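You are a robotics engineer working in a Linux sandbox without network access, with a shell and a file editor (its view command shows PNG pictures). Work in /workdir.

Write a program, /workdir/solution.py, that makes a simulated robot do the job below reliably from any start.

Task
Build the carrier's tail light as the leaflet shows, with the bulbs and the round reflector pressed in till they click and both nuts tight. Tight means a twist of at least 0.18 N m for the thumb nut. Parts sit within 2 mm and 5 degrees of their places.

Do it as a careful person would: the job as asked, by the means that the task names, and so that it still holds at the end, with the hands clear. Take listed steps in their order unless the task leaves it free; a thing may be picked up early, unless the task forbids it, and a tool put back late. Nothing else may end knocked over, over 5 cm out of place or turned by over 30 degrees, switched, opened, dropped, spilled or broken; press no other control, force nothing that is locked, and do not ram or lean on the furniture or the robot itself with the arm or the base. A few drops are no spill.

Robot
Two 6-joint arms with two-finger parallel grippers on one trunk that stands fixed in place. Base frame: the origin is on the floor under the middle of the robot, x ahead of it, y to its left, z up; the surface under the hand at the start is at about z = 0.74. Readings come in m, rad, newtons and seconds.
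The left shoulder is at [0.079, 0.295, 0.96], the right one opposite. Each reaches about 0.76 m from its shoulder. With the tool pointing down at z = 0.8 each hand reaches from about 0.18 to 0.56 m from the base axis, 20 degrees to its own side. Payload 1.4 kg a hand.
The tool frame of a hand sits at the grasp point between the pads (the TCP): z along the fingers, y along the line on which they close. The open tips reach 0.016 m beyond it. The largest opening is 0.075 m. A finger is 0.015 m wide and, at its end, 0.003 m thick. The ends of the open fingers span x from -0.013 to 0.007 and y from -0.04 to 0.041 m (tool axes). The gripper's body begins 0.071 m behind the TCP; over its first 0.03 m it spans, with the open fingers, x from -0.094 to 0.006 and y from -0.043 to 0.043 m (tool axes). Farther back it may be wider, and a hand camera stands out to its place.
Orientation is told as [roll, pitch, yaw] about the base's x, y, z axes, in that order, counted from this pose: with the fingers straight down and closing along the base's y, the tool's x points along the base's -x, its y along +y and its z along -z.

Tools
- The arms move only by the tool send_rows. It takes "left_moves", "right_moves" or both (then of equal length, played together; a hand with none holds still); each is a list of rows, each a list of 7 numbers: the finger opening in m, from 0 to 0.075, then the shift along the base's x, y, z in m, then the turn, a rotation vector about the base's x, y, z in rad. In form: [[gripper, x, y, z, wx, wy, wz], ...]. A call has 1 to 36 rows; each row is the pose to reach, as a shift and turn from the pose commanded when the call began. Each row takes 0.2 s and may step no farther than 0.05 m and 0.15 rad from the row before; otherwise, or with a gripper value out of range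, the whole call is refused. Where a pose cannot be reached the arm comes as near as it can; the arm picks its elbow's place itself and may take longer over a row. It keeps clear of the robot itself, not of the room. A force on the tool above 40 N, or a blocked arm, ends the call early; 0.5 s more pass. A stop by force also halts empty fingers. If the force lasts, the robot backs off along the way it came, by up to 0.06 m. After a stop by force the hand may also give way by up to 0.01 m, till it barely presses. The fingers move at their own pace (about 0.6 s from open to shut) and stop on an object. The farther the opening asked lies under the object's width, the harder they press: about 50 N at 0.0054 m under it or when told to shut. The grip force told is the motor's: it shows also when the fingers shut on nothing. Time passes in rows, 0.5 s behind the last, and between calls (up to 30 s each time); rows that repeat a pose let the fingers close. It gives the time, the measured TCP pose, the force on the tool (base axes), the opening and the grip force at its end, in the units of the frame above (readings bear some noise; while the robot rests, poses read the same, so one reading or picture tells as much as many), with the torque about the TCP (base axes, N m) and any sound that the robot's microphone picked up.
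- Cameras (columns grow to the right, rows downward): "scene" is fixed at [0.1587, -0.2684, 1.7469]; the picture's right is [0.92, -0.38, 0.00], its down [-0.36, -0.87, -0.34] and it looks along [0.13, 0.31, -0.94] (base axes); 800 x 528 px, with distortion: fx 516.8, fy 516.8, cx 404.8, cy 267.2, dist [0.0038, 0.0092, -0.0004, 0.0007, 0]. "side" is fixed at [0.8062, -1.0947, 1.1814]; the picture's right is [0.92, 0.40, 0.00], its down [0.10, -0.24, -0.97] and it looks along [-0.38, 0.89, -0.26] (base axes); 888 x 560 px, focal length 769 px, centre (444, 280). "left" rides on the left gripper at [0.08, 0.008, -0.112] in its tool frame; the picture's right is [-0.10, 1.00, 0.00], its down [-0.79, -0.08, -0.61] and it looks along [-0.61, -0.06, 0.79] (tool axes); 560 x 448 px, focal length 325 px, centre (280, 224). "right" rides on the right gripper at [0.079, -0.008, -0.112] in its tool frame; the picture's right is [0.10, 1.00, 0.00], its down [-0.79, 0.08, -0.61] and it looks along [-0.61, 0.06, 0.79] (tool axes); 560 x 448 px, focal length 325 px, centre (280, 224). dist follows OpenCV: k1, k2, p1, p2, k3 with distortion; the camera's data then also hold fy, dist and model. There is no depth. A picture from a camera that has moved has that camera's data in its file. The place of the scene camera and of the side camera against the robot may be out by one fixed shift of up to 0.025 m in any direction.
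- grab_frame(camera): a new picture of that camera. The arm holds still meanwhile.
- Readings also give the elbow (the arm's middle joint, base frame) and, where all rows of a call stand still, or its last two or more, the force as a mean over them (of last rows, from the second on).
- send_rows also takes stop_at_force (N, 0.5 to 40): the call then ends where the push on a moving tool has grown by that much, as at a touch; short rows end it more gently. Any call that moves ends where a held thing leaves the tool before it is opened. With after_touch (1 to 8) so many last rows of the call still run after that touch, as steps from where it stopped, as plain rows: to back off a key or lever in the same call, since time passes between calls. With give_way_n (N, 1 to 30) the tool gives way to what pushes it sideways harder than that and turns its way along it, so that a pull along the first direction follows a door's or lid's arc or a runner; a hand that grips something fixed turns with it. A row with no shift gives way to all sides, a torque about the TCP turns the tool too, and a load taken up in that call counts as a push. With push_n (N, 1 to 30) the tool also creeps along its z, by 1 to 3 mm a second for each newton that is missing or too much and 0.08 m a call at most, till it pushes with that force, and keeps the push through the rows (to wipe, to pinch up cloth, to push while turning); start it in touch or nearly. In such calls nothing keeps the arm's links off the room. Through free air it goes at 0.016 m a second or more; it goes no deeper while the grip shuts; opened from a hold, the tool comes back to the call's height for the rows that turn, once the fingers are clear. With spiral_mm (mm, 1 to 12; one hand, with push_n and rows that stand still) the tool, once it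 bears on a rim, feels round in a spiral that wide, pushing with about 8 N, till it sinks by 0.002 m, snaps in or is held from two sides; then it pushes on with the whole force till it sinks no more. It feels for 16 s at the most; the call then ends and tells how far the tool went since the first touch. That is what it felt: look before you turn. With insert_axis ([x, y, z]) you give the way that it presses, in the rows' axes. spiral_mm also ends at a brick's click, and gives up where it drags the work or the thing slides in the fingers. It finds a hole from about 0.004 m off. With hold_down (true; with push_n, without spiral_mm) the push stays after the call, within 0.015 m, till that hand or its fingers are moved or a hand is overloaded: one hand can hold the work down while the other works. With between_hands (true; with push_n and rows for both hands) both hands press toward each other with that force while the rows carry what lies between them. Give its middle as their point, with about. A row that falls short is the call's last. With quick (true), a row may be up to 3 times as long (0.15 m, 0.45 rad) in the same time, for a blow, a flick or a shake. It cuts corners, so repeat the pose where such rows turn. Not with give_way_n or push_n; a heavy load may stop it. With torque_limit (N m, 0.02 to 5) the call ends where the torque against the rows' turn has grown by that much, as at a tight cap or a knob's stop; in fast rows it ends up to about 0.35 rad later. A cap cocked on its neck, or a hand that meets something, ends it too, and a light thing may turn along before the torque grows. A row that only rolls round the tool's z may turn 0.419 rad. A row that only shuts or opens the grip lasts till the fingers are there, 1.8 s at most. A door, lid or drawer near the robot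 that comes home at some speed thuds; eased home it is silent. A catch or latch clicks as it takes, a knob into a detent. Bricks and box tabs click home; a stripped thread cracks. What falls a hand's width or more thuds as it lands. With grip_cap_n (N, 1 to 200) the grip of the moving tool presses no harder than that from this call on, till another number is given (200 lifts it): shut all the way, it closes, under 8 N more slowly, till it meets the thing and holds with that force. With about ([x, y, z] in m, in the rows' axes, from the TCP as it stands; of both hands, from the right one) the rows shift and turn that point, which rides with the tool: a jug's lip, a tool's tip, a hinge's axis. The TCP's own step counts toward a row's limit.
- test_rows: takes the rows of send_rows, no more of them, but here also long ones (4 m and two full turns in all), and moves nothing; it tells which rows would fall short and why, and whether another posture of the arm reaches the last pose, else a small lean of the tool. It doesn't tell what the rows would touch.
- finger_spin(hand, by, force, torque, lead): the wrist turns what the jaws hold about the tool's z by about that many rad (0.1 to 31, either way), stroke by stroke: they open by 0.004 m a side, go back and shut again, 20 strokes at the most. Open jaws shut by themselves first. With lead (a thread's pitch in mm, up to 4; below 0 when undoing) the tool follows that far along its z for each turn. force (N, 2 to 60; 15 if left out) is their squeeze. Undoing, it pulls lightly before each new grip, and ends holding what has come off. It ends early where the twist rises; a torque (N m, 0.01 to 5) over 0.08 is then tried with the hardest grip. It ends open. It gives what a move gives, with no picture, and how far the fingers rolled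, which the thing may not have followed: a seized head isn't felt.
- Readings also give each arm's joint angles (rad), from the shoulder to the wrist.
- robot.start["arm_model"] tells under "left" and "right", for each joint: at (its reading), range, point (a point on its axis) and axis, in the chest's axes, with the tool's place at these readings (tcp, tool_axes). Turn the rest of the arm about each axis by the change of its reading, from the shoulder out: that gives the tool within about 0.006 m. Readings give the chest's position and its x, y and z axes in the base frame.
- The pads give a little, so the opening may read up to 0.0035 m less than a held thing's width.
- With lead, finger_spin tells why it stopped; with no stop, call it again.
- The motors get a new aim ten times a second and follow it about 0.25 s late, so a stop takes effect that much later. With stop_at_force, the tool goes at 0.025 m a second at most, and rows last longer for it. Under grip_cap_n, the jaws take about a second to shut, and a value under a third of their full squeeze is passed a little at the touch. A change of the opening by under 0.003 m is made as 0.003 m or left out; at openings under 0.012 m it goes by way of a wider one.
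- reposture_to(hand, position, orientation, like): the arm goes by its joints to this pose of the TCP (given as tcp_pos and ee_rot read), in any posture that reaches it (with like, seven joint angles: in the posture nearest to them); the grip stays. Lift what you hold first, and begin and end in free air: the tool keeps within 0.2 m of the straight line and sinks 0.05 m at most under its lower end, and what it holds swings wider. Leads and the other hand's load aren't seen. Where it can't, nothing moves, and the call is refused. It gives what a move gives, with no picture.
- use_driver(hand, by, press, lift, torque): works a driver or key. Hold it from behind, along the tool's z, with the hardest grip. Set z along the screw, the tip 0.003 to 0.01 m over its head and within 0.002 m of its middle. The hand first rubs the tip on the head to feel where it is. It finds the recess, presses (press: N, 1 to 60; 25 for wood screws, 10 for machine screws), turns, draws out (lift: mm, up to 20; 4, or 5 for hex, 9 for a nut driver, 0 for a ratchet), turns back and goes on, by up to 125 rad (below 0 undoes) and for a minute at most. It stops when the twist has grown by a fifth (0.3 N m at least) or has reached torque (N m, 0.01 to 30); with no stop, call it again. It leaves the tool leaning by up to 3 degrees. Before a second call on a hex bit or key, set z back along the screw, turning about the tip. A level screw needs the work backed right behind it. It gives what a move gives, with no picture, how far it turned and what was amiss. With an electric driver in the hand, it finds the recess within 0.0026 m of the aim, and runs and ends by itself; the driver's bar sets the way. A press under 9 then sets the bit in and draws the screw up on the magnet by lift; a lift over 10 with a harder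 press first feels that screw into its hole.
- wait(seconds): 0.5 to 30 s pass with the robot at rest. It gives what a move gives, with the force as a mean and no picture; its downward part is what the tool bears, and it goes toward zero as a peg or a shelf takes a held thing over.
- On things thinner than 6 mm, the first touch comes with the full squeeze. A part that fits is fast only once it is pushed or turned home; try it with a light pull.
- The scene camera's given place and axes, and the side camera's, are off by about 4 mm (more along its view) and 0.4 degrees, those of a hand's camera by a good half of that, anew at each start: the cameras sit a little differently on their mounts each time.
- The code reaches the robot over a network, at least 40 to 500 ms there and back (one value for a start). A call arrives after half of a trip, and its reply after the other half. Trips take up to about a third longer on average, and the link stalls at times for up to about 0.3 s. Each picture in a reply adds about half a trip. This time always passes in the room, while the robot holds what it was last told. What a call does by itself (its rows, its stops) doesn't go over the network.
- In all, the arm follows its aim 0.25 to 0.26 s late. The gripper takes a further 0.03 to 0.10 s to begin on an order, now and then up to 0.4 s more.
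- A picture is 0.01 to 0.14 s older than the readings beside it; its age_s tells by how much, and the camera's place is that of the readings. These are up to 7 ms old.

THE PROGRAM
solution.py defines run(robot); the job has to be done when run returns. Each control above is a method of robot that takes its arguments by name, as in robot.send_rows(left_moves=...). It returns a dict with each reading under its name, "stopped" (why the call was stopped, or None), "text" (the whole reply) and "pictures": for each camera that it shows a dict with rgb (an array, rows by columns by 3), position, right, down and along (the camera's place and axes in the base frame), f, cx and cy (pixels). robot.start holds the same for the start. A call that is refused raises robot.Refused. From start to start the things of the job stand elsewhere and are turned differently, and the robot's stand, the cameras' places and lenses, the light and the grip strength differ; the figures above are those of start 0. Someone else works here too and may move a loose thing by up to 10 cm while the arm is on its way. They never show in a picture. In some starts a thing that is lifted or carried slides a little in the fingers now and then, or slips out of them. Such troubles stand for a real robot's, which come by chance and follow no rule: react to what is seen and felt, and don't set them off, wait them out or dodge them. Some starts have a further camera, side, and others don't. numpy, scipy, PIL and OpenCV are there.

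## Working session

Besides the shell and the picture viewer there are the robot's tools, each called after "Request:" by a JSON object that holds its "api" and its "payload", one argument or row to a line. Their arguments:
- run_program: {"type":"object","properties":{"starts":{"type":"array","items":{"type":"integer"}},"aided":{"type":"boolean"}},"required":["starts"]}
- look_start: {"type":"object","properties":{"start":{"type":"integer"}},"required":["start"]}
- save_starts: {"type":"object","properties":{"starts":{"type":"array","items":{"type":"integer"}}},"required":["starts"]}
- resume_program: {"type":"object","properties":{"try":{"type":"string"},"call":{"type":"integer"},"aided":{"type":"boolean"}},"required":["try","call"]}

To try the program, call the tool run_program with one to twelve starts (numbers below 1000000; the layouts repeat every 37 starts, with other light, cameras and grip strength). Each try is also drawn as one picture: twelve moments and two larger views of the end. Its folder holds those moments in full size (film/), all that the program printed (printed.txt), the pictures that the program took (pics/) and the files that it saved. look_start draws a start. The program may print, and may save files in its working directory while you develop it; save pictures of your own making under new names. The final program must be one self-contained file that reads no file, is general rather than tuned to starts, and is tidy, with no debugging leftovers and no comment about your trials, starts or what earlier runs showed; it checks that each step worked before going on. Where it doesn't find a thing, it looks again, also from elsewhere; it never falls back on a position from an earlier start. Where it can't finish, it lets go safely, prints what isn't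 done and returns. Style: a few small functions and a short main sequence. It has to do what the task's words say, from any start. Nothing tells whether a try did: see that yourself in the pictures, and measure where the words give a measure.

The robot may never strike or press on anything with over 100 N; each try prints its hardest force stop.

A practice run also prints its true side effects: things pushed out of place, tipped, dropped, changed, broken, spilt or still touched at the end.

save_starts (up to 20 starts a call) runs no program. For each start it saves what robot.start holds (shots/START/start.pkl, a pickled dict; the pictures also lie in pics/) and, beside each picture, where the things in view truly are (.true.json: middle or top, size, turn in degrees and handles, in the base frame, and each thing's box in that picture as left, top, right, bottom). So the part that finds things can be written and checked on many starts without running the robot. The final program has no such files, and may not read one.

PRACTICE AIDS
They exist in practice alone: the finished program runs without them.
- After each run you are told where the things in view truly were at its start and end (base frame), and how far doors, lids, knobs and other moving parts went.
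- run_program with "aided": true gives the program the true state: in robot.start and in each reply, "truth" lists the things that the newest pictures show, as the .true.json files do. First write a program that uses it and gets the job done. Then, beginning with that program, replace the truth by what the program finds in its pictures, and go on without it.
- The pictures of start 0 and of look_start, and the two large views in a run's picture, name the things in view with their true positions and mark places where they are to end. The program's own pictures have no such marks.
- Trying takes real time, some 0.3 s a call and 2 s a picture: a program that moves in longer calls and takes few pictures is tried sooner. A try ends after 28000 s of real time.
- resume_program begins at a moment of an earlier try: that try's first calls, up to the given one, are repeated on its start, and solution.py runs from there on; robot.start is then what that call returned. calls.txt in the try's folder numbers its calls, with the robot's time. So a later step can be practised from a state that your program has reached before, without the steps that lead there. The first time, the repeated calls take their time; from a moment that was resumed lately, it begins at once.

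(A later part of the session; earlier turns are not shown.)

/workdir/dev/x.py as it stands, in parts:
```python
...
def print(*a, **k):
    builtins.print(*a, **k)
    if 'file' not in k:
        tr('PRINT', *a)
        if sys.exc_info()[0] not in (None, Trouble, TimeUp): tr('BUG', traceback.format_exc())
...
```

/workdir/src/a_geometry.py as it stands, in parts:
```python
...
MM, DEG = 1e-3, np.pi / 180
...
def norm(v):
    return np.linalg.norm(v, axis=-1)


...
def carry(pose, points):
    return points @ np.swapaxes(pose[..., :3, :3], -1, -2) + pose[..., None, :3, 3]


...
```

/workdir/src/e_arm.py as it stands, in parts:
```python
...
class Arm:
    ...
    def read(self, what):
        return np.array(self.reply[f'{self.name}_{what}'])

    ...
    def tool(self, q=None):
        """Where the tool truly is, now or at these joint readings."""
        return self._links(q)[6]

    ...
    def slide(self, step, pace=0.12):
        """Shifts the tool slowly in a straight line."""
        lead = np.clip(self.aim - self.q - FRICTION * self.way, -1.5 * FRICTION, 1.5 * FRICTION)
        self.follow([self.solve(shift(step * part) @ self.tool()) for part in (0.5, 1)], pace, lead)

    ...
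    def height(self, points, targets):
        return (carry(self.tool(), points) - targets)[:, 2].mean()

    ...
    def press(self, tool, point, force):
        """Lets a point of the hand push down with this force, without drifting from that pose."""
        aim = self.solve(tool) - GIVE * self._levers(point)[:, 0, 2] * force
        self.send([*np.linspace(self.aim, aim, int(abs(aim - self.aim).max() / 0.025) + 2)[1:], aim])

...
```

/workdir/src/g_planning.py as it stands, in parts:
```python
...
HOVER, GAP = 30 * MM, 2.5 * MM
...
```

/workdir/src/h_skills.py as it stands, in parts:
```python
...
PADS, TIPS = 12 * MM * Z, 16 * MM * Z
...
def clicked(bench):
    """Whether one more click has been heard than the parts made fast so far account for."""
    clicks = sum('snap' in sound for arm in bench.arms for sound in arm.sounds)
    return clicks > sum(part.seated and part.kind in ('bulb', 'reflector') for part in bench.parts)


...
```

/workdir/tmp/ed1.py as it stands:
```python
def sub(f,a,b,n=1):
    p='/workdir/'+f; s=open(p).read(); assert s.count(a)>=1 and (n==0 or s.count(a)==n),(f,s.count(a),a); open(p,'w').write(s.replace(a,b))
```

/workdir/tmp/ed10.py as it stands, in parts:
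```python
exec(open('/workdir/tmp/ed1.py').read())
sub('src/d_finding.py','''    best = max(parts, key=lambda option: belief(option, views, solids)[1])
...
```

```bash
cd /workdir && cat src/h_skills.py; cat dev/log.py dev/x.py dev/short.py build.py
```

```text
from g_planning import *


# ------------------------------------------------------------------ taking, setting down and seating a part

GRIPS = {'cup': 45, 'bulb': 40, 'lens': 25, 'nut': 40, 'reflector': 40, 'bezel': 200}
PADS, TIPS = 12 * MM * Z, 16 * MM * Z
NUT_OPENING, ENOUGH_TWIST = 32.5 * MM, 0.28


def opening_at(bench, tool, width, part=None):
    return min(width + 2 * GAP + np.clip(room_at(bench, tool[None], width, part)[0], -1.5 * MM, 9 * MM), WIDE)


def in_hand(bench, mm=0.6, degrees=2, slide_mm=8):
    """Looks where the held part sits between the fingers, in whose plane it may have shifted, turned or slid down."""
    view, solids, options = bench.look(), bench.solids(), []
    across = view.tool[:3, 1]
    plane = frame(0 * X, unit(across * across[2] - Z), across)[:3, :3]
    axes = np.kron(np.eye(2), plane)
    for slid in range(0, slide_mm + 1, 2):
        doubt = doubt_of(np.array([0.5, mm, 1 if slid else mm]), np.array([degrees + slid / 3, 0.6, 1]))
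        guess = bench.held.at(shift(slid * MM * plane[:, 2]) @ view.tool @ bench.held.pose)
        seen = fit_part(guess, [view], axes @ doubt @ axes.T, solids, (3, 2, 2))
        options.append((likeness(seen, [view], solids=solids)[0][0] - 0.03 * np.sqrt(slid), seen))
    bench.held.pose = inverse(view.tool) @ max(options, key=lambda option: option[0])[1].pose
    return view


def take(bench, part, way):
    arm = way.arm
    bench.use(arm)
    arm.opening = opening = opening_at(bench, way.tool, way.width, part)
    bench.travel(shift(HOVER * Z) @ way.tool)
    view, solids = bench.look(), bench.solids(part)
    seen = fit_part(part, [view], doubt_of(np.array([1.5, 1.5, 0.3]), 0.7), solids)
    in_sight = len(shown(seen.lines(view.eye), view, solids)[0]) > 15
    if in_sight and likeness(seen, [view], solids=solids)[0] < 0.4 * SURE[part.kind]:
        raise Trouble(f'the {part.kind} is not where it was')
    if arm.approach(PADS, carry(way.tool, PADS) + seen.middle - part.middle) > 4 * MM:
        raise Trouble(f'the fingers met something over the {part.kind}')
    if abs(arm.grip(0, grip_cap_n=GRIPS[part.kind]) - way.width + MM) > 4 * MM:
        arm.grip(opening)
        raise Trouble(f'the fingers missed the {part.kind}')
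    bench.parts.remove(part)
    bench.held, bench.grasp = seen.at(inverse(arm.tool()) @ seen.pose), way
    bench.held.pose[1, 3] -= carry(bench.held.pose @ inverse(part.pose) @ way.tool, PADS)[0, 1]
    arm.slide(max(HOVER, hover_height(part.kind, part.near_seat)) * Z, 0.3)
    in_hand(bench)


def carrying(bench, poses, rise):
    """The poses of the tool that put the held part in each of these poses, and how awkward they are."""
    arm, tools = bench.arm, stances(poses, bench.held.pose, spins_of(bench.held))
    costs = efforts(bench, bench.held, tools, np.full(len(poses), bench.grasp.width), rise)[bench.arms.index(arm)]
    if not np.isfinite(costs).any():
        raise Trouble(f'the {bench.held.kind} sits wrong in the hand')
    return tools, costs + 0.1 * abs(arm.solve(tools) - arm.q).max(-1)


def hover(bench, goal):
    """Carries the held part to just over the goal, set as it is to lie there. Gives the places for its marks."""
    height = hover_height(goal.kind, goal.seated)
    for _ in range(3):
        tools, costs = carrying(bench, goal.pose[None], height)
        bench.travel(shift(height * Z) @ tools[0, costs.argmin()])
        in_hand(bench)
        if angle(bench.holding().axis, goal.axis) < 2.5 * DEG:
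            break
    return goal.marks[norm(goal.marks - bench.holding().marks[0]).argsort()]


def let_go(bench):
    bench.arm.relax()
    bench.parts.append(bench.holding())
    bench.held = None
    width = max(bench.grasp.width, bench.arm.read('grip_width'))
    bench.arm.grip(opening_at(bench, bench.arm.tool(), width, bench.parts[-1]))
    bench.arm.slide(HOVER * Z, 0.3)


def touch_down(bench, places):
    """Lowers the held part straight on until it rests; gives how far over its place that is."""
    arm, marks = bench.arm, bench.held.marks
    height = arm.height(marks, places)
    for _ in range(12):
        arm.slide(-np.clip(height + 3 * MM, 2 * MM, 10 * MM) * Z)
        before, height = height, arm.height(marks, places)
        if not 1.5 * MM < height < before - MM:
            break
    return height


def set_down(bench, goal):
    places = hover(bench, goal)
    bench.arm.approach(bench.held.marks, places + 4 * MM * Z)
    if touch_down(bench, places) > 10 * MM and bench.held.mishaps < 3:
        raise Trouble(f'the {goal.kind} met something on its way down')
    let_go(bench)


def put_aside(bench):
    """Sets the held part down wherever that goes best, or else back where it was taken from."""
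    poses = np.reshape([lay_downs(bench.held, spot)[:, ::2] for spot in free_spots(bench, bench.held)], (-1, 4, 4))
    try:
        costs = carrying(bench, poses, HOVER)[1].min(1) + 1 - poses[:, 2, 2]
        set_down(bench, bench.held.at(poses[costs.argmin()]))
    except Trouble:
        if bench.held:
            bench.travel(shift(HOVER * Z) @ bench.grasp.tool)
            touch_down(bench, carry(bench.grasp.tool, bench.held.marks))
            let_go(bench)


def insert(bench, seat):
    """Lowers the held part into its seat, aiming a little aside if it catches on the rim."""
    arm, places, (_, mouth, rest) = bench.arm, hover(bench, seat), np.outer(ENTRIES[seat.kind], MM * Z)
    for aside in (0 * X, X, Y, -X, -Y):
        if arm.approach(bench.held.marks, places + mouth + 4 * MM * Z) > 8 * MM:
            break
        in_hand(bench, 0.3, 0.5, 0)
        for _ in range(3):
            arm.centre(bench.held.marks, places + mouth + 1.2 * MM * aside)
            arm.slide(-5 * MM * Z)
            if arm.height(bench.held.marks, places + mouth) < -3.5 * MM:
                if touch_down(bench, places + rest) < 7 * MM:
                    return let_go(bench)
                break
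        arm.slide((7 * MM - arm.height(bench.held.marks, places + mouth)) * Z)
    seat.mishaps += 1
    raise Trouble(f'the {seat.kind} does not go into its seat')


# ------------------------------------------------------------------ making a seated part fast

def clicked(bench):
    """Whether one more click has been heard than the parts made fast so far account for."""
    clicks = sum('snap' in sound for arm in bench.arms for sound in arm.sounds)
    return clicks > sum(part.seated and part.kind in ('bulb', 'reflector') for part in bench.parts)


def press_home(bench, part):
    """Presses on the part with the shut fingertips until it clicks."""
    top, leans = carry(part.pose, part.shape.height * Z), np.arange(-20, 21, 5) * DEG
    tools = stances(shift(top[0]), shift(TIPS) @ DOWN @ turn(Y, leans), 36)
    costs = efforts(bench, part, tools, 0 * leans) + 6 * leans[:, None] ** 2
    side, *best = np.unravel_index(costs.argmin(), costs.shape)
    arm, tool = bench.arms[side], tools[tuple(best)]
    bench.use(arm)
    arm.opening = 0.0
    bench.travel(shift(15 * MM * Z) @ tool)
    bench.look()
    arm.approach(TIPS, top + 4 * MM * Z)
    tool = shift((top - carry(arm.tool(), TIPS))[0]) @ arm.tool()
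    for force in (4, 10, 16, 22, 28, 34):
        arm.press(tool, TIPS, force)
        if clicked(bench) or arm.height(TIPS, top) < -9 * MM:
            break
    empty = arm.height(TIPS, top) < -9 * MM
    arm.press(tool, TIPS, 0)
    arm.slide(HOVER * Z, 0.3)
    if not clicked(bench):
        if empty:
            bench.parts.remove(part)
        raise Trouble(f'the {part.kind} did not click')


def stroke_of(bench, nut, seat):
    """The arm that can turn the nut farthest in one go, and the poses of its tool on the way, clockwise."""
    tools = stances(seat.pose, shift([-MM, 0, 10 * MM]) @ DOWN @ shift(-16 * MM * Z), 72)[::-1]
    costs = efforts(bench, nut, tools[:, None], np.full(72, NUT_OPENING - 2 * GAP), 15 * MM)[..., 0]
    runs = [(arm, list(run)) for arm, cost in zip(bench.arms, costs)
            for usable, run in itertools.groupby(np.arange(144) % 72, lambda k: cost[k] < 2) if usable]
    arm, run = max(runs, key=lambda option: len(option[1]), default=(None, []))
    if len(run) < 6:
        raise Trouble('there is no room to turn the nut')
    return arm, tools[run]


def tighten(arm, tools):
    """Turns slowly with the hardest grip. Gives the twist that was held over two steps."""
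    arm.grip(0, grip_cap_n=200)
    lead, twists = arm.aim - arm.solve(tools[0]), [0, 0]
    for tool in tools[1:14]:
        arm.send([arm.solve(tool) + lead])
        twists.append(arm.read('ft_torque')[2])
        if min(twists[-2:]) > 1.2 * ENOUGH_TWIST:
            break
    arm.grip(NUT_OPENING)
    return np.minimum(twists[1:], twists[:-1]).max()


def screw_down(bench, nut, seat):
    """Runs the nut down with a light grip, which slips when it is home, and then tightens it."""
    arm, tools = stroke_of(bench, nut, seat)
    bench.use(arm)
    arm.opening = NUT_OPENING
    bench.travel(shift(HOVER * Z) @ tools[0])
    bench.look()
    arm.approach(PADS, carry(tools[0], PADS))
    turns = max(nut.pose[2, 3] - seat.pose[2, 3], 0) / THREAD_PITCH + 1.5
    for _ in range(int(turns * 72 / (len(tools) - 1))):
        arm.grip(0, grip_cap_n=12)
        arm.follow([arm.solve(tool) for tool in tools[1:]])
        arm.grip(NUT_OPENING)
        arm.fly([arm.solve(tool) for tool in tools[::-1]])
    arm.approach(PADS, carry(tools[0], PADS))
    twist = tighten(arm, tools)
    arm.slide(HOVER * Z, 0.3)
    if not bench.examine(nut) or nut.pose[2, 3] > seat.pose[2, 3] + 3 * MM or twist < ENOUGH_TWIST:
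        raise Trouble('the nut is not tight yet')
    print(f'nut tightened with {twist:.2f} N m')
import os, pickle, re, time, traceback, sys
np.set_printoptions(precision=1, suppress=True, linewidth=200)
os.makedirs('views', exist_ok=True); os.makedirs('ck', exist_ok=True)
TRACE = open('trace.txt', 'w', buffering=1)
CALLS = [0]; TRUTH = [None]; ORIGIN = [None]; LAGS = open('lags.txt', 'w', buffering=1)
def tr(*a): print(*a, file=TRACE)
def mm(v): return '[' + ' '.join('%.1f' % (1e3 * x) for x in v) + ']'
def ps(p): return '%s%s ax(%.1f %.1f)' % (p.kind, mm(p.pose[:3, 3]), *np.arcsin(p.axis[:2]) / DEG)
class Counted:
    def __init__(s, robot): s.r, s.start, s.Refused, s.bench = robot, robot.start, robot.Refused, None
    def __getattr__(s, name):
        def call(**kw):
            reply = getattr(s.r, name)(**kw); CALLS[0] += 1
            if reply.get('truth'): TRUTH[0] = reply['truth']
            if name != 'grab_frame' and 'clock' in reply:
                h = kw.get('hand') or ('left' if 'left_moves' in kw else 'right' if 'right_moves' in kw else s.bench.arm.name if s.bench and s.bench.arm else 'right')
                rows = kw.get(h + '_moves', [])
                opts = {k: (v if isinstance(v, (str, bool)) else np.round(v, 2).tolist()) for k, v in kw.items() if not k.endswith('_moves')}
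                extra = [l for l in reply['text'].split('\n') if not re.match(r'(clock|left_|right_|chest|truth|\w+ joints allow)', l)]
                tr(' #%d %.0fs %s %s n%d %s %s tcp%s F%s T%.2f w%.1f/%.0f' % (CALLS[0], reply['clock'], name[:6], h[0], len(rows), mm(rows[-1][1:4]) if rows else '', opts or '', mm(reply[h + '_tcp_pos']), np.array(reply[h + '_contact_force']), reply[h + '_ft_torque'][2], 1e3 * reply[h + '_grip_width'], reply[h + '_gripper_force']), re.sub(r'the force on the tool changed by as much as was asked; the commanded pose now lies[^|]*', 'TOUCH ', ' | '.join(extra))[:400])
            return reply
        return call
_look = Arm.look
def look_logged(self, solids, held=None):
    prior = self.tool() @ self.camera()
    v = _look(self, solids, held)
    v.number = CALLS[0]
    pickle.dump(dict(png=cv2.imencode('.jpg', v.rgb, [1, 97])[1], open=cv2.imencode('.png', v.open)[1], f=v.f, centre=v.centre, pose=v.pose, tool=v.tool, located=v.located, arm=self.name, q=self.q, errors=self.errors, width=float(self.read('grip_width')), held=held and (held.kind, held.pose), prior=prior, clock=self.reply['clock'], truth=TRUTH[0], solids=solids,
        parts=[(p.kind, p.pose, p.colour, p.seated) for p in self.robot.bench.parts]), open('views/%d.pkl' % v.number, 'wb'))
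    tr(' #%d look %s' % (v.number, self.name[0]), 'ok' if v.located else 'UNLOCATED', 'tool', mm(v.tool[:3, 3]), 'corr', mm((v.tool - prior @ inverse(self.camera()))[:3, 3]), 'n', len(getattr(v, 'found', ())), '%.2f' % (np.sum(getattr(v, 'found', 0)) / max(1, len(getattr(v, 'found', ())))))
    return v
Arm.look = look_logged
class Keep(pickle.Pickler):
    def persistent_id(s, o): return 'robot' if isinstance(o, Counted) else None
def checkpoint(bench, label='', **extra):
    Keep(open('ck/%d.pkl' % CALLS[0], 'wb')).dump((CALLS[0], plain(bench), dict(extra, origin=ORIGIN[0]))); tr('CHECKPOINT', CALLS[0], label, 'cpu %.0f' % time.process_time())
def plain(b):
    P = lambda p: p and (p.kind, p.pose, p.colour, p.seated, p.mishaps)
    arms = [{k: v for k, v in vars(a).items() if k != 'robot'} for a in b.arms]
    for a in arms: a['reply'] = {k: v for k, v in a['reply'].items() if k != 'pictures'}
    return dict(arms=arms, arm=b.arm and b.arms.index(b.arm), held=P(b.held), parts=[P(p) for p in b.parts], room=b.room, grasp=b.grasp and (b.grasp.width, b.grasp.tool))
def open_bench(robot, resume=None):
    robot = Counted(robot)
    if not resume:
        ORIGIN[0] = next((np.array(t['centre']) * [1, 1, 0] - [.097, 0, 0] for t in robot.start.get('truth', []) if t['name'] == 'lens bezel'), np.zeros(3))
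        robot.bench = Bench(robot); return robot.bench
    CALLS[0], d, extra = pickle.load(open(resume, 'rb'))
    b = robot.bench = Bench.__new__(Bench); b.robot = robot; b.arms = []
    for a in d['arms']:
        arm = Arm.__new__(Arm); vars(arm).update(a, robot=robot); b.arms.append(arm); arm.aim = a.get('aim', a['q'] + a.get('lag', 0))
    b.arm = None if d['arm'] is None else b.arms[d['arm']]
    b.held = d['held'] and Part(*d['held']); b.parts = [Part(*p) for p in d['parts']]; b.room = d['room']; b.grasp = d.get('grasp') and Plan(0, b.arm, None, *d['grasp'], None); b.snags = []; b.extra = extra; ORIGIN[0] = extra.get('origin', np.array([.373, .02, 0]))
    return b
def true_near(b, point, kind=''):
    o = ORIGIN[0]
    T = [dict(t, at=np.array(t['centre']) - o) for t in TRUTH[0] or []]
    return ['%s%s t%d z%s' % (t['name'].split()[-1], mm(t['at']), t['tilt'], t['foot_top_z']) for t in T if norm(t['at'] - point) < .035 and t['name'].endswith(kind)]
_send = Arm.send
def send_logged(self, path, **o):
    q0, a0 = self.q, self.aim; r = _send(self, path, **o)
    print(CALLS[0], self.side, len(path), sys._getframe(1).f_code.co_name, sys._getframe(2).f_code.co_name, *np.r_[q0, a0, self.aim, self.q].round(5), file=LAGS); return r
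Arm.send = send_logged
import builtins
def print(*a, **k):
    builtins.print(*a, **k)
    if 'file' not in k:
        tr('PRINT', *a)
        if sys.exc_info()[0] not in (None, Trouble, TimeUp): tr('BUG', traceback.format_exc())
def after(b, part):
    v = b.look(); q = fit_part(part, [v], doubt_of(1, 2), b.solids(part)); tr('   after', ps(q), 'belief %.2f' % belief(q, [v], b.solids(part))[0], true_near(b, part.middle, part.kind))
def off_truth(w):
    d = min([norm(np.array(t['centre']) - ORIGIN[0] - w.middle) for t in TRUTH[0] or [] if t['name'].endswith(w.kind)] or [0])
    return 'OFF %.1f' % (1e3 * d) if d > 2.7 * MM else ''
_in_hand = in_hand
def in_hand(b, *a):
    old = b.held.middle; v = _in_hand(b, *a); w = b.held.at(v.tool @ b.held.pose)
    tr('   in hand', ps(b.held), 'moved', mm(b.held.middle - old), 'belief %.2f' % likeness(w, [v], solids=b.solids())[0][0], off_truth(w), 'mid', mm(w.middle), 'tilt %.0f' % (angle(w.axis, Z) / DEG), true_near(b, w.middle, w.kind))
    if CHEAT and off_truth(w):
        c = min([np.array(t['centre']) - ORIGIN[0] for t in TRUTH[0] if t['name'].endswith(w.kind)], key=lambda c: norm(c - w.middle))
        if norm(c - w.middle) < .015: b.held.pose = inverse(v.tool) @ shift(c - w.middle) @ w.pose
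    return v
CHEAT = False
_approach = Arm.approach
def approach_logged(self, p, t):
    r = _approach(self, p, t); tr('   approached', mm(t[0]), 'miss', *map(mm, carry(self.tool(), p) - t)); return r
Arm.approach = approach_logged
_touch_down = touch_down
def touch_down(b, t):
    before = b.holding().marks - t; r = _touch_down(b, t); tr('   touched down from', *map(mm, before), 'miss', *map(mm, b.holding().marks - t), 'BLOCKED' if r > 3 * MM else ''); return r
_plan = plan
def plan(b, p, s):
    w = _plan(b, p, s); tr('PLAN', ps(p), p.colour, '->', ps(w.goal), w.arm.name, 'cost %.1f lean %.0f width %.0f' % (w.cost, np.arctan2(w.hold[0, 2], -w.hold[2, 2]) / DEG, 1e3 * w.width), 'tool z', w.tool[:3, 2].round(2).tolist()); return w
_identify = identify; LAST = [None]
def identify(*a, **k):
    LAST[0] = _identify(*a, **k); return LAST[0]
_examine = Bench.examine
def examine_logged(b, part):
    old = part.middle; r = _examine(b, part); s, p = LAST[0]
    tr('   examined' if r else '   EXAMINE FAILED', p.kind, p.colour, mm(p.middle), 'tilt %.0f' % (angle(p.axis, Z) / DEG), 'belief %.2f' % s, 'moved %.1f' % (1e3 * norm(p.middle - old)), true_near(b, old, part.kind)); return r
Bench.examine = examine_logged
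_likeness = likeness
def likeness(*a, **k):
    r = _likeness(*a, **k)
    if sys._getframe(1).f_code.co_name == 'take': tr('   hover belief %s %.2f' % (a[0].kind, r[0][0]), mm(a[0].middle))
    return r
_find_missing = Bench.find_missing
def find_missing_logged(b, near=None):
    old = list(b.parts); tr('FIND', near is not None and mm(near)); _find_missing(b, near)
    tr('FOUND', *['%s%s' % (p.kind, mm(p.middle)) for p in b.parts if p not in old][:3], 'missing', [s for s in KIT if b.missing(*s)])
Bench.find_missing = find_missing_logged
_next_part = next_part
def next_part(b, seats):
    checkpoint(b, seats[0].kind + str(len(seats)))
    if time.time() - T0 > LIMIT: raise TimeUp
    return _next_part(b, seats)
class TimeUp(BaseException): pass
T0, LIMIT = time.time(), 5000
_insert = insert
def insert(b, seat):
    n = CALLS[0]; _insert(b, seat); tr('   inserted', seat.kind, 'calls', CALLS[0] - n)
_slide = Arm.slide
def slide_logged(self, step, *a):
    _slide(self, step, *a); f = sys._getframe(1)
    if f.f_code.co_name == 'insert': l = f.f_locals; tr('   step', mm(step[2:]), 'to mouth', *map(mm, l['bench'].holding().marks - l['places'] - l['mouth']))
Arm.slide = slide_logged
_tighten = tighten
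def tighten(*a):
    r = _tighten(*a); tr('   TWIST %.2f' % r); return r
_init = Bench.__init__
def init_logged(b, robot):
    _init(b, robot); robot.bench = b
Bench.__init__ = init_logged
_run = run
def run(robot):
    robot = Counted(robot)
    ORIGIN[0] = next((np.array(t['centre']) * [1, 1, 0] - [.097, 0, 0] for t in robot.start.get('truth', []) if t['name'] == 'lens bezel'), np.zeros(3))
    try: _run(robot)
    except TimeUp: print('time up')
    import resource; tr('END calls', CALLS[0], 'cpu %.0f real %.0f' % (time.process_time(), time.time() - T0), 'MB', resource.getrusage(0).ru_maxrss // 1024)
def resume(robot, path, kinds=None):
    b = open_bench(robot, path)
    todo = [s for s in leaflet_seats() if (not kinds or s.kind in kinds) and not any(p.seated and p.kind == s.kind and norm(p.middle - s.middle) < .01 for p in b.parts)]
    try: build(b, todo); withdraw(b)
    except TimeUp: print('time up')
    tr('END', [s.kind for s in todo])
LIMIT = 330
"""build.py [extra.py ...]: joins src/*.py (and extras, for practice runs) into solution.py"""
import sys,glob,re
files=sorted(glob.glob('/workdir/src/[a-z]_*.py'))+sys.argv[1:]
out=[re.sub(r'^from [a-z]_\w+ import \*\n+','',open(f).read(),flags=re.M).rstrip('\n') for f in files]
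open('/workdir/solution.py','w').write('\n\n\n'.join(out)+'\n')
```

```bash
cd /workdir && cat dev/x.py | head -20; cat tmp/pr.py; ./py tmp/pr.py 032 | head -80; cat tmp/r1.py tmp/r2.py tmp/r3.py; df -h /workdir | tail -1; du -sh runs; ls runs | tail -30
```

```text
import builtins
def print(*a, **k):
    builtins.print(*a, **k)
    if 'file' not in k:
        tr('PRINT', *a)
        if sys.exc_info()[0] not in (None, Trouble, TimeUp): tr('BUG', traceback.format_exc())
def after(b, part):
    v = b.look(); q = fit_part(part, [v], doubt_of(1, 2), b.solids(part)); tr('   after', ps(q), 'belief %.2f' % belief(q, [v], b.solids(part))[0], true_near(b, part.middle, part.kind))
def off_truth(w):
    d = min([norm(np.array(t['centre']) - ORIGIN[0] - w.middle) for t in TRUTH[0] or [] if t['name'].endswith(w.kind)] or [0])
    return 'OFF %.1f' % (1e3 * d) if d > 2.7 * MM else ''
_in_hand = in_hand
def in_hand(b, *a):
    old = b.held.middle; v = _in_hand(b, *a); w = b.held.at(v.tool @ b.held.pose)
    tr('   in hand', ps(b.held), 'moved', mm(b.held.middle - old), 'belief %.2f' % likeness(w, [v], solids=b.solids())[0][0], off_truth(w), 'mid', mm(w.middle), 'tilt %.0f' % (angle(w.axis, Z) / DEG), true_near(b, w.middle, w.kind))
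    if CHEAT and off_truth(w):
        c = min([np.array(t['centre']) - ORIGIN[0] for t in TRUTH[0] if t['name'].endswith(w.kind)], key=lambda c: norm(c - w.middle))
        if norm(c - w.middle) < .015: b.held.pose = inverse(v.tool) @ shift(c - w.middle) @ w.pose
    return v
CHEAT = False
import re,glob,sys,numpy as np
for d in sorted(glob.glob('/workdir/runs/%s_*'%sys.argv[1])):
    L=[l.split() for l in open(d+'/lags.txt')]; P=[int(l[0]) for l in L if l[3]=='press']
    T={int(m[1]):l for l in open(d+'/trace.txt') for m in [re.match(r' #(\d+) \d+s send',l)] if m}
    groups=np.split(np.array(P),np.flatnonzero(np.diff(P)>1)+1) if P else []
    print(d[-11:])
    for g in groups:
        o='';p0=None
        for n in g:
            l=T[n]; p=np.array(re.search(r'tcp\[(.*?)\]',l)[1].split(),float); F=np.array(re.search(r' F\[(.*?)\]',l)[1].split(),float)
            if p0 is None: p0=p
            o+=' %.0fN(%.0f,%.0f,%.1f)%s'%(F[2],*(p-p0),'*' if 'snap' in l else '')
        print('  ',g[0],T[g[0]].split()[3],p0.round(),o)
032_start17
   391 l [370.  32. 822.]  4N(0,0,0.0) 11N(-1,1,-0.8) 15N(-2,2,-2.5) 22N(-2,2,-3.4) 28N(-4,4,-5.6) 32N(-6,4,-9.9) 1N(-0,1,0.7)
   491 r [ 374. -190.  822.]  4N(0,0,0.0) 9N(-0,0,-0.9) 15N(-0,0,-1.6) 20N(-0,1,-3.2)* -1N(-2,-0,0.2)
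   588 r [ 373. -133.  821.]  6N(0,0,0.0) 9N(-0,0,-0.7) 15N(-0,1,-2.4)* -0N(-0,1,0.3)
   707 r [372. -76. 822.]  4N(0,0,0.0) 9N(0,-1,-0.8) 16N(0,-1,-2.0) 21N(-1,-0,-3.7)* -3N(-1,-1,0.3)
   875 r [372. -20. 823.]  5N(0,0,0.0) 10N(-0,-0,-1.1) 16N(-1,-1,-2.2) 22N(-0,-1,-4.0)* -1N(-0,1,0.1)
   1111 l [369.  33. 822.]  5N(0,0,0.0) 10N(-1,0,-0.9) 15N(-2,0,-2.9)* -1N(1,1,0.3)
   1789 r [312. -74. 790.]  4N(0,0,0.0) 11N(-0,-0,-1.1) 15N(0,-0,-1.9) 20N(0,-1,-3.4)* 0N(0,-1,-0.8)
032_start18
   292 r [ 374. -147.  824.]  4N(0,0,0.0) 10N(-0,0,-0.4) 16N(-0,-0,-0.9) 22N(0,0,-2.1)* -0N(-2,-1,0.0)
   355 r [375. -92. 824.]  5N(0,0,0.0) 11N(-0,-0,-0.5) 16N(-0,-0,-1.8)* -0N(-1,-1,0.0)
   485 r [373. -38. 824.]  5N(0,0,0.0) 12N(0,-1,-0.5) 16N(0,-2,-2.2)* -1N(-0,0,-0.2)
   581 l [371.  82. 823.]  3N(0,0,0.0) 10N(0,-1,-0.8) 16N(-1,-1,-1.7) 21N(-1,-0,-3.6)* -1N(-0,-0,0.8)
   706 l [370.  26. 823.]  2N(0,0,0.0) 11N(-0,-0,-1.2) 15N(-1,-0,-1.8) 22N(-2,-1,-3.6)* -1N(0,1,0.4)
   1494 r [318. -39. 792.]  4N(0,0,0.0) 11N(-1,1,-0.5) 16N(-2,1,-2.0)* -0N(-1,1,0.3)
032_start21
   348 l [472.   7. 825.]  6N(0,0,0.0) 10N(-0,1,-2.0) 16N(-2,2,-4.3) 21N(-3,2,-6.4)* 1N(4,-2,3.0)
   493 l [472. 229. 821.]  2N(0,0,0.0) 9N(-0,-1,-1.1) 14N(-1,-1,-2.4) 21N(-1,-0,-4.4)* 0N(-0,2,-0.2)
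   662 l [474. 176. 823.]  6N(0,0,0.0) 9N(-1,1,-1.4) 15N(-1,-0,-2.7) 20N(-1,0,-4.5)* 1N(-1,-1,0.5)
   811 l [471. 119. 824.]  3N(0,0,0.0) 9N(-0,0,-1.6) 15N(-1,0,-3.0) 21N(-1,1,-4.8)* -1N(2,1,2.2)
   919 l [468.  62. 823.]  3N(0,0,0.0) 10N(-0,-1,-1.2) 15N(-2,-2,-3.6)* 0N(3,-3,4.0)
   1696 l [415. 114. 789.]  4N(0,0,0.0) 10N(-0,-0,-1.0) 14N(-1,-1,-1.9) 21N(-1,-1,-3.8)* -0N(-1,1,0.6)
032_start22
   334 r [367. -35. 822.]  3N(0,0,0.0) 10N(-0,1,-1.0) 14N(-0,0,-2.3) 20N(-0,0,-4.4)* -1N(1,-1,0.4)
   450 l [375. 129. 823.]  4N(0,0,0.0) 9N(0,0,-0.5) 16N(-0,0,-1.0) 22N(-0,-0,-2.2)* -1N(-1,1,0.3)
   577 l [373. 184. 822.]  4N(0,0,0.0) 10N(0,1,-0.3) 15N(0,1,-0.7) 22N(0,1,-2.3)* -1N(1,1,0.7)
   713 l [375.  74. 823.]  5N(0,0,0.0) 11N(0,-0,-0.6) 17N(-0,0,-2.2)* -0N(2,-1,1.3)
   916 l [374.  19. 821.]  3N(0,0,0.0) 12N(1,1,-0.9) 16N(-0,1,-2.4)* 0N(-0,-1,-0.2)
   1685 l [320.  74. 791.]  5N(0,0,0.0) 10N(-0,-0,-0.4) 17N(-1,-0,-1.0) 23N(-1,-0,-2.0)* 0N(-0,1,-0.5)
032_start23
   385 r [469. -34. 824.]  6N(0,0,0.0) 10N(-1,-0,-1.8) 17N(-3,-1,-4.0) 23N(-3,-2,-7.1)* 0N(0,-0,0.1)
   484 l [470. 182. 820.]  3N(0,0,0.0) 10N(-0,1,-0.4) 18N(-1,0,-2.3)* 0N(1,-0,0.5)
   596 l [471. 126. 820.]  3N(0,0,0.0) 10N(-1,-0,-1.4) 16N(-1,1,-3.0)* 0N(-0,-2,0.9)
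   719 l [471.  71. 821.]  4N(0,0,0.0) 11N(-0,0,-1.0) 16N(-2,-0,-2.0) 23N(-6,2,-3.9) 28N(-7,2,-6.8) 32N(-8,3,-10.7) 1N(-0,-1,0.7)
   992 l [473.  10. 824.]  4N(0,0,0.0) 10N(-0,1,-1.1) 15N(-2,-1,-3.2) 23N(-3,0,-5.5) 28N(-5,1,-11.1) -1N(2,1,1.1)
   1384 r [470.  21. 826.]  2N(0,0,0.0) 11N(-1,-1,-2.3) 17N(-3,-2,-5.0) 22N(-4,-1,-6.9)* 0N(0,1,0.4)
   1405 l [470.  70. 821.]  4N(0,0,0.0) 10N(-1,0,-1.1) 18N(-2,1,-2.3) 22N(-2,2,-3.9)* 0N(1,-1,2.1)
   2084 l [416.  69. 791.]  3N(0,0,0.0)* 0N(1,0,0.6)
032_start24
   564 r [ 422. -138.  822.]  4N(0,0,0.0) 10N(0,-0,-0.8) 14N(-1,0,-3.1)* -1N(-2,0,0.1)
   658 r [419. -83. 823.]  5N(0,0,0.0) 10N(-1,0,-1.1) 16N(-1,1,-3.3)* -1N(-0,-1,0.2)
   759 r [417. -29. 823.]  4N(0,0,0.0) 10N(-1,-0,-1.5) 16N(-2,0,-3.2)* 0N(1,0,0.1)
   870 l [424.  30. 821.]  4N(0,0,0.0) 10N(-1,0,-0.9) 16N(-1,2,-1.7) 22N(-2,2,-3.4)* -1N(0,-0,-0.3)
   982 l [422.  84. 820.]  5N(0,0,0.0) 11N(-0,0,-0.7) 17N(-0,2,-2.3)* 1N(1,0,-0.6)
   1715 r [359. -24. 792.]  4N(0,0,0.0) 8N(-0,0,-1.1) 16N(-2,1,-2.9)* -1N(-1,-1,-0.2)
032_start25
   323 r [ 420. -102.  820.]  4N(0,0,0.0) 10N(-1,-0,-0.3) 16N(-3,-2,-1.9) 23N(-4,-2,-2.3) 27N(-6,-4,-6.5) 0N(2,0,1.1)
   530 l [421. 130. 822.]  4N(0,0,0.0) 11N(0,1,-1.1) 15N(-0,0,-1.9) 21N(-0,1,-3.6)* -0N(0,1,-0.3)
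   654 r [423. -45. 820.]  4N(0,0,0.0) 10N(-1,-0,-0.9) 16N(-2,-1,-1.6) 22N(-2,-2,-3.5)* -1N(1,-1,-0.5)
   730 l [418.  75. 821.]  2N(0,0,0.0) 9N(-1,-1,-1.1) 14N(-2,-1,-3.1)* -0N(1,0,-0.2)
   861 l [418.  19. 821.]  4N(0,0,0.0) 10N(-1,-0,-1.1) 16N(-2,0,-2.6) 20N(-3,1,-4.9)* -1N(2,-1,0.1)
   989 r [ 422. -100.  820.]  6N(0,0,0.0) 11N(-1,-1,-0.7) 15N(-2,-0,-1.9)* -0N(0,-1,-0.5)
   1697 l [360.  19. 790.]  3N(0,0,0.0) 10N(-1,-0,-1.2) 14N(-2,-1,-3.1)* 0N(0,1,0.0)
032_start28
   400 r [372. -48. 823.]  3N(0,0,0.0) 9N(-1,-0,-0.8) 16N(-1,0,-2.2)* -1N(0,0,-0.3)
   545 l [372.  16. 822.]  4N(0,0,0.0) 9N(0,1,-1.1) 15N(-2,0,-2.3) 21N(-0,1,-3.6)* -0N(1,-1,-0.5)
   630 l [374. 182. 822.]  3N(0,0,0.0) 10N(0,0,-0.8) 15N(-0,-0,-1.3) 20N(-0,-0,-2.6)* -3N(-1,2,0.3)
   737 l [373. 126. 822.]  6N(0,0,0.0) 11N(0,0,-0.6) 15N(0,0,-1.9)* 1N(1,0,-0.4)
   925 l [375.  70. 823.]  4N(0,0,0.0) 9N(0,0,-0.8) 15N(0,1,-2.3)* -2N(-1,0,0.3)
   1678 l [316.  69. 791.]  3N(0,0,0.0) 10N(-0,-0,-0.5) 16N(-1,0,-1.1) 21N(-1,-0,-2.7)* -1N(-1,1,-0.6)
032_start30
032_start53
   373 r [ 469. -191.  821.]  4N(0,0,0.0) 8N(-0,0,-1.5) 15N(-0,0,-2.6) 19N(-1,0,-4.9)* 0N(2,-1,1.7)
   547 r [ 467. -136.  822.]  2N(0,0,0.0) 10N(-0,-0,-1.4) 16N(-1,0,-2.8) 21N(-2,1,-5.1)* -1N(0,1,0.7)
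   612 r [466. -78. 822.]  5N(0,0,0.0) 10N(-1,0,-2.0) 17N(-2,0,-3.6) 22N(-2,-0,-6.0)* -0N(-0,-0,0.6)
   746 l [470.  22. 827.]  4N(0,0,0.0) 9N(-1,0,-1.8) 17N(-1,-0,-4.4)* -1N(1,1,-0.2)
   849 r [467. -23. 823.]  4N(0,0,0.0) 10N(-1,0,-1.8) 16N(-1,-0,-3.4) 20N(-3,-0,-6.7)* -1N(1,-1,1.9)
   1598 r [408. -77. 790.]  4N(0,0,0.0) 11N(-0,0,-1.4) 16N(-1,1,-2.6) 20N(-1,1,-4.5)* -1N(1,-0,0.4)
from dv import *
class Fake:
    def __init__(s,n): s.start=load(n%37)
def fake_bench(s):
    if isinstance(s,str):
        ck=min(glob.glob(rundir(s)+'/ck/*.pkl'),key=lambda f:int(os.path.basename(f)[:-4])); d=pickle.load(open(ck,'rb'))[1]
        b=Bench(Fake(0))
        for a,e in zip(b.arms,d['arms']): vars(a).update(e)
        b.parts=[Part(*p) for p in d['parts']]; b.room=d['room']; b.room[-1][2:4]=TRUNK_CORNER[:2]; b.room[-1][6]=TRUNK_CORNER[2]; return b
    L=log(RUNS[s]); b=Bench(Fake(s)); P=[Part(*p) for p in pickle.load(open(f'tmp/parts{s}.pkl','rb'))]; base=L['base']
    for a in b.arms:
        a.base=base; e=[v['errors'] for v in L['views'] if v['arm']==a.name][-1]; a.errors[:len(e)]=e
    b.room+=[P[1].solid(),[*base[:2, 3], *TRUNK_CORNER[:2], np.arctan2(*base[1::-1, 0]), 0, TRUNK_CORNER[2], 0]]; T=true_parts(s)
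    b.parts=[p for p in P if p.kind in('bezel','nut','reflector') or p.kind!='leaflet' and min(norm(t['at']-p.middle) for t in T if t['kind']==p.kind)<.005]
    return b
def lean(h): return np.arctan2(h[0,2],-h[2,2])/DEG
def dry(b):
    o=''
    for p in b.parts:
        if p.kind=='bezel': p.colour=''
    for kind in SEATS:
      seats=[s for s in leaflet_seats() if s.kind==kind]; o+=' |'+kind[:3]
      for _ in range(25):
        if not [p for p in b.parts if not p.seated and seats_for(p,seats)]: break
        p=next_part(b,seats); pl=plan(b,p,seats_for(p,seats))
        o+=' %d:%s%s(%.1f)'%(angle(p.axis,Z)/DEG,pl.arm.name[0],'E' if pl.width!=holds(p.kind).widths[0] else round(lean(pl.hold)),pl.cost)+('' if pl.goal.seated else '>%d'%round(angle(pl.goal.axis,Z)/DEG))
        if not np.isfinite(pl.cost): o+='!!%s'%(p.middle*1e3).round(); b.parts.remove(p); continue
        p.pose=pl.goal.pose
        if pl.goal.seated:
            p.seated=True; seats.remove(pl.goal)
            if p.kind=='nut':
                try: a,T=stroke_of(b,p,pl.goal); o+='[%s%d]'%(a.name[0],len(T))
                except Trouble: o+='[!!]'
        elif p.axis[2]>.95: p.pose=resting(p.kind,p.middle*[1,1,0]+BOARD*Z,0,0).pose
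    return o
if sys.argv[0].endswith('r1.py'):
  import resource
  for s in sys.argv[1:]:
    b=fake_bench(int(s) if s.isdigit() else s); t=time.time(); o=dry(b)
    print(s,'%.0fs %dMB'%(time.time()-t,resource.getrusage(0).ru_maxrss//1024),o,flush=True)
from dv import *
src=open('tmp/r1.py').read().split("if sys.argv[0]")[0]; exec(src)
def why(b,p):
    ways=holds(p.kind); tools=stances(p.pose,ways.poses,spins_of(p)); down=tools[...,2,2]<-.45
    print(p.kind,(p.middle*1e3).round(),'axis',p.axis,'base',(b.arms[0].base[:3,3]*1e3).round(),'zeros',[(a.errors[14:17]*1e3).round() for a in b.arms])
    print('  near',[(o.kind,((o.middle-p.middle)*1e3).round()) for o in b.parts if o is not p and norm(o.middle-p.middle)<.1])
    for w in set(ways.widths):
        k=down&(ways.widths==w)[:,None]; T=tools[k]; room=room_at(b,T,w,p)
        for a in b.arms:
            q,q2=a.solve(T),a.solve(shift(HOVER*Z)@T); lim=np.minimum(q-JOINT_MIN,JOINT_MAX-q).min(1)>0; f=a.freedom(q); f2=a.freedom(q2)
            print('  w%.0f'%(w*1e3),a.name,'n',len(T),'room ok',(room>-.002).sum(),'limits ok',lim.sum(),'free',(f>0).sum(),'above',((f>0)&(f2>0)).sum(),'both',((f>0)&(f2>0)&(room>-.002)).sum(),'best room of free %.1f'%(1e3*np.r_[-1,room[(f>0)&(f2>0)]].max()),'best freedom of roomy %.3f'%np.r_[-9,np.minimum(f,f2)[room>-.002]].max())
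def pick(b,kind,xy): return min([p for p in b.parts if p.kind==kind],key=lambda p:norm(p.middle[:2]-np.array(xy)*MM))
if sys.argv[0].endswith('r2.py'):
    b=fake_bench('029_start9'); b.parts=[p for p in b.parts if p.kind!='cup']; why(b,pick(b,'bulb',(154,-238))); why(b,pick(b,'bulb',(-219,-166)))
    b=fake_bench(6); b.parts=[p for p in b.parts if p.kind not in('cup','bulb','lens')]; why(b,pick(b,'bezel',(0,0))); why(b,pick(b,'nut',(232,-227))); print(b.room[-2])
    b=fake_bench(33); b.parts=[p for p in b.parts if p.kind not in('cup','bulb','lens')]; why(b,pick(b,'nut',(174,-244)))
exec(open('tmp/r2.py').read().split("if sys.argv[0].endswith('r2.py')")[0])
b=fake_bench('032_start30'); p=pick(b,'cup',(251,283)); why(b,p); print(np.array(b.room)*1e3)
ways=holds('cup'); tools=stances(p.pose,ways.poses,36); a=b.arms[0]
for ln in range(0,70,5):
  for sg in (1,-1):
    k=np.flatnonzero(abs(ways.leans/DEG-sg*ln)<1); T=tools[k].reshape(-1,4,4); f=np.minimum(a.freedom(a.solve(T)),a.freedom(a.solve(shift(HOVER*Z)@T))); r=room_at(b,T,ways.widths[0],p); ok=f>0
    print(sg*ln,ok.sum(),'%.1f'%(1e3*np.r_[-.1,r[ok]].max()),'%.3f'%f.max(),end=' | ')
  print()
/dev/vda        252G  5.3G   76G   7% /
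3.6G	runs
021_start0
022_start0
023_start0
024_start0
025_start0
026_start2
026_start3
026_start4
026_start5
028_start7
029_start10
029_start11
029_start12
029_start14
029_start7
029_start8
029_start9
030_start7
030_start8
031_start16
032_start17
032_start18
032_start21
032_start22
032_start23
032_start24
032_start25
032_start28
032_start30
032_start53
```

```bash
cd /workdir && cat tmp/ed1.py; cat dv.py | head -60; ./py - <<'EOF'
exec(open('/workdir/tmp/ed1.py').read())
sub('h_skills.py', '''    for force in (4, 10, 16, 22, 28, 34):
        arm.press(tool, TIPS, force)
        if clicked(bench) or arm.height(TIPS, top) < -9 * MM:
            break
    empty = arm.height(TIPS, top) < -9 * MM
    arm.press(tool, TIPS, 0)
    arm.slide(HOVER * Z, 0.3)
    if not clicked(bench):
        if empty:
            bench.parts.remove(part)
''', '''    for force in (4, 10, 16, 22, 28, 34):
        arm.press(tool, TIPS, force)
        if clicked(bench) or norm(carry(arm.tool(), TIPS) - top) > 9 * MM:
            break
    arm.press(tool, TIPS, 0)
    arm.slide(HOVER * Z, 0.3)
    if not clicked(bench):
        if force <= 10:  # the tips met nothing there
            bench.parts.remove(part)
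''')
EOF
grep -n "force <= 10" src/h_skills.py
```

```text
def sub(f,a,b,n=1):
    p='/workdir/'+f; s=open(p).read(); assert s.count(a)>=1 and (n==0 or s.count(a)==n),(f,s.count(a),a); open(p,'w').write(s.replace(a,b))
"""offline helpers for logs written by dev/log.py"""
import sys,glob,pickle,time; sys.path[:0]=['/workdir/src']
from util import save,truth,load
from util import grid as sheet
import importlib,os
for f in sorted(glob.glob('/workdir/src/[a-z]_*.py')): globals().update(vars(importlib.import_module(os.path.basename(f)[:-3])))
__name__='dv'
np.set_printoptions(precision=1,suppress=True,linewidth=200)
def unpack(d):
    v=View(dict(rgb=cv2.imdecode(d['png'],1),f=d['f'],cx=d['centre'][0]+.5,cy=d['centre'][1]+.5),d['pose']); v.open=cv2.imdecode(d['open'],0); v.d=d; v.tool=d['tool']; v.located=d['located']; return v
def log(run): return pickle.load(open(f'/workdir/runs/{run}/log.pkl','rb'))
def dots(im,uv,c=(0,255,0),r=1.):
    for u in uv:
        if abs(u).max()<1e4: cv2.circle(im,tuple((u*8).round().astype(int)),int(8*r),c,-1,cv2.LINE_AA,3)
    return im
def close(v,c,half,parts=(),n=240,label='',fix=False):
    m=v.pixels(c); sc=n/(2*half*v.f/norm(v.eye-c)); A=np.array([[sc,0,n/2-sc*m[0]],[0,sc,n/2-sc*m[1]]]); im=cv2.warpAffine(v.rgb,A,(n,n),flags=cv2.INTER_CUBIC)
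    if fix: dots(im,v.pixels(shown(silhouette(FIXTURE_EDGES,v.eye),v,FIXTURE_SOLIDS)[0])@A[:,:2].T+A[:,2],(255,0,255),1.2)
    for p,col in zip(parts,[(0,255,0),(0,200,255),(255,255,0)]*9): dots(im,v.pixels(p.lines(v.eye)[0])@A[:,:2].T+A[:,2],col,1.2)
    cv2.putText(im,str(label),(2,14),0,.45,(0,255,255)); return im
RUNS={0:'006_start0',**{s:f'007_start{s}' for s in (1,6,13,19,20,26,27,29,33,34,36)}}
def survey_views(s):
    D=log(RUNS[s])['views']; bad={19:(5,6,7),6:(15,)}.get(s,())
    return [unpack(d) for k,d in enumerate(D) if d['located'] and k not in (0,9)+bad]
def true_parts(s):
    T=truth(s%37); o=np.array([t['centre'] for t in T if t['name']=='lens bezel'][0])*[1,1,0]-[.097,0,0]
    return [dict(t,kind=t['name'].split()[-1],at=np.array(t['centre'])-o) for t in T]
def mosaic(V,z=.757,res=.001):
    xs=np.arange(.33,-.27,-res); ys=np.arange(.45,-.45,-res)
    P=np.stack(np.meshgrid(xs,ys,[z],indexing='ij'),-1)[:,:,0]
    best=np.full(P.shape[:2],-9.); M=np.zeros(P.shape,np.uint8)
    for v in V:
        uv=v.pixels(P).astype(np.float32); ok=v.sample(v.open,uv)>0
        sc=np.where(ok,unit(v.eye-P)[...,2],-9); im=cv2.remap(v.rgb,uv,None,cv2.INTER_LINEAR)
        M[sc>best]=im[sc>best]; best=np.maximum(best,sc)
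    return M
def close_cases(starts=(37,38,50,56,66,71,73)):
    for s in starts:
        L=log(f'008_start{s}'); T=true_parts(s); P=[Part(*p) for p in L['parts']]
        for kind,colour,mid,nums in L['pairs']:
            V=[unpack(L['views'][k]) for k in nums]
            if len(V)<2: continue
            t=min([t for t in T if t['kind']==kind] or [None],key=lambda t:t and norm(t['at']-mid))
            colour=colour or {'cup':'chrome','bulb':'white'}[kind]
            yield s,kind,colour,mid,V,np.array([*FIXTURE_SOLIDS,*[p.solid() for p in P if norm(p.middle-mid)>.001]]),t
def rundir(r): return sorted(glob.glob(f'/workdir/runs/{int(r):03d}_*'))[0] if str(r).isdigit() else sorted(glob.glob(f'/workdir/runs/*{r}'))[-1]
def view(r,n):
    v=unpack(pickle.load(open(f'{rundir(r)}/views/{n}.pkl','rb'))); v.parts=[Part(*p) for p in v.d['parts']]; v.held=v.d['held'] and Part(v.d['held'][0],v.tool@v.d['held'][1]); v.solids=v.d['solids']; return vTraceback (most recent call last):
  File "<stdin>", line 2, in <module>
  File "<string>", line 2, in sub
FileNotFoundError: [Errno 2] No such file or directory: '/workdir/h_skills.py'
```

```bash
cd /workdir && ls runs/032_start30 runs/032_start30/film | head -40; ls shots/30 shots/30/pics
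```

```text
runs/032_start30:
calls.txt
ck
film
film.png
lags.txt
pics
printed.txt
solution.py
trace.txt
views

runs/032_start30/film:
00_0s.png
01_37s.png
02_89s.png
03_124s.png
04_176s.png
05_245s.png
06_302s.png
07_423s.png
08_585s.png
09_726s.png
10_849s.png
11_981s.png
shots/30:
pics
start.pkl

shots/30/pics:
000_left.json
000_left.png
000_left.true.json
000_right.json
000_right.png
000_right.true.json
000_scene.json
000_scene.png
000_scene.true.json
000_side.json
000_side.png
000_side.true.json
```

```bash
cd /workdir && ./py - <<'EOF'
exec(open('/workdir/tmp/ed1.py').read())
sub('src/h_skills.py', '''    for force in (4, 10, 16, 22, 28, 34):
        arm.press(tool, TIPS, force)
        if clicked(bench) or arm.height(TIPS, top) < -9 * MM:
            break
    empty = arm.height(TIPS, top) < -9 * MM
    arm.press(tool, TIPS, 0)
    arm.slide(HOVER * Z, 0.3)
    if not clicked(bench):
        if empty:
            bench.parts.remove(part)
''', '''    for force in (4, 10, 16, 22, 28, 34):
        arm.press(tool, TIPS, force)
        if clicked(bench) or norm(carry(arm.tool(), TIPS) - top) > 9 * MM:
            break
    arm.press(tool, TIPS, 0)
    arm.slide(HOVER * Z, 0.3)
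    if not clicked(bench):
        if force <= 10:  # the tips met nothing there
            bench.parts.remove(part)
''')
EOF
grep -n "force <= 10" src/h_skills.py; ./py - <<'EOF'
import cv2,glob,numpy as np
im=cv2.imread('/workdir/shots/30/pics/000_side.png'); print(im.shape)
for f in sorted(glob.glob('/workdir/runs/032_start30/film/*'))[:2]: print(cv2.imread(f).shape)
cv2.imwrite('/workdir/tmp/a.png',im)
EOF
```

```text
162:        if force <= 10:  # the tips met nothing there
(560, 888, 3)
(400, 640, 3)
(400, 640, 3)
```

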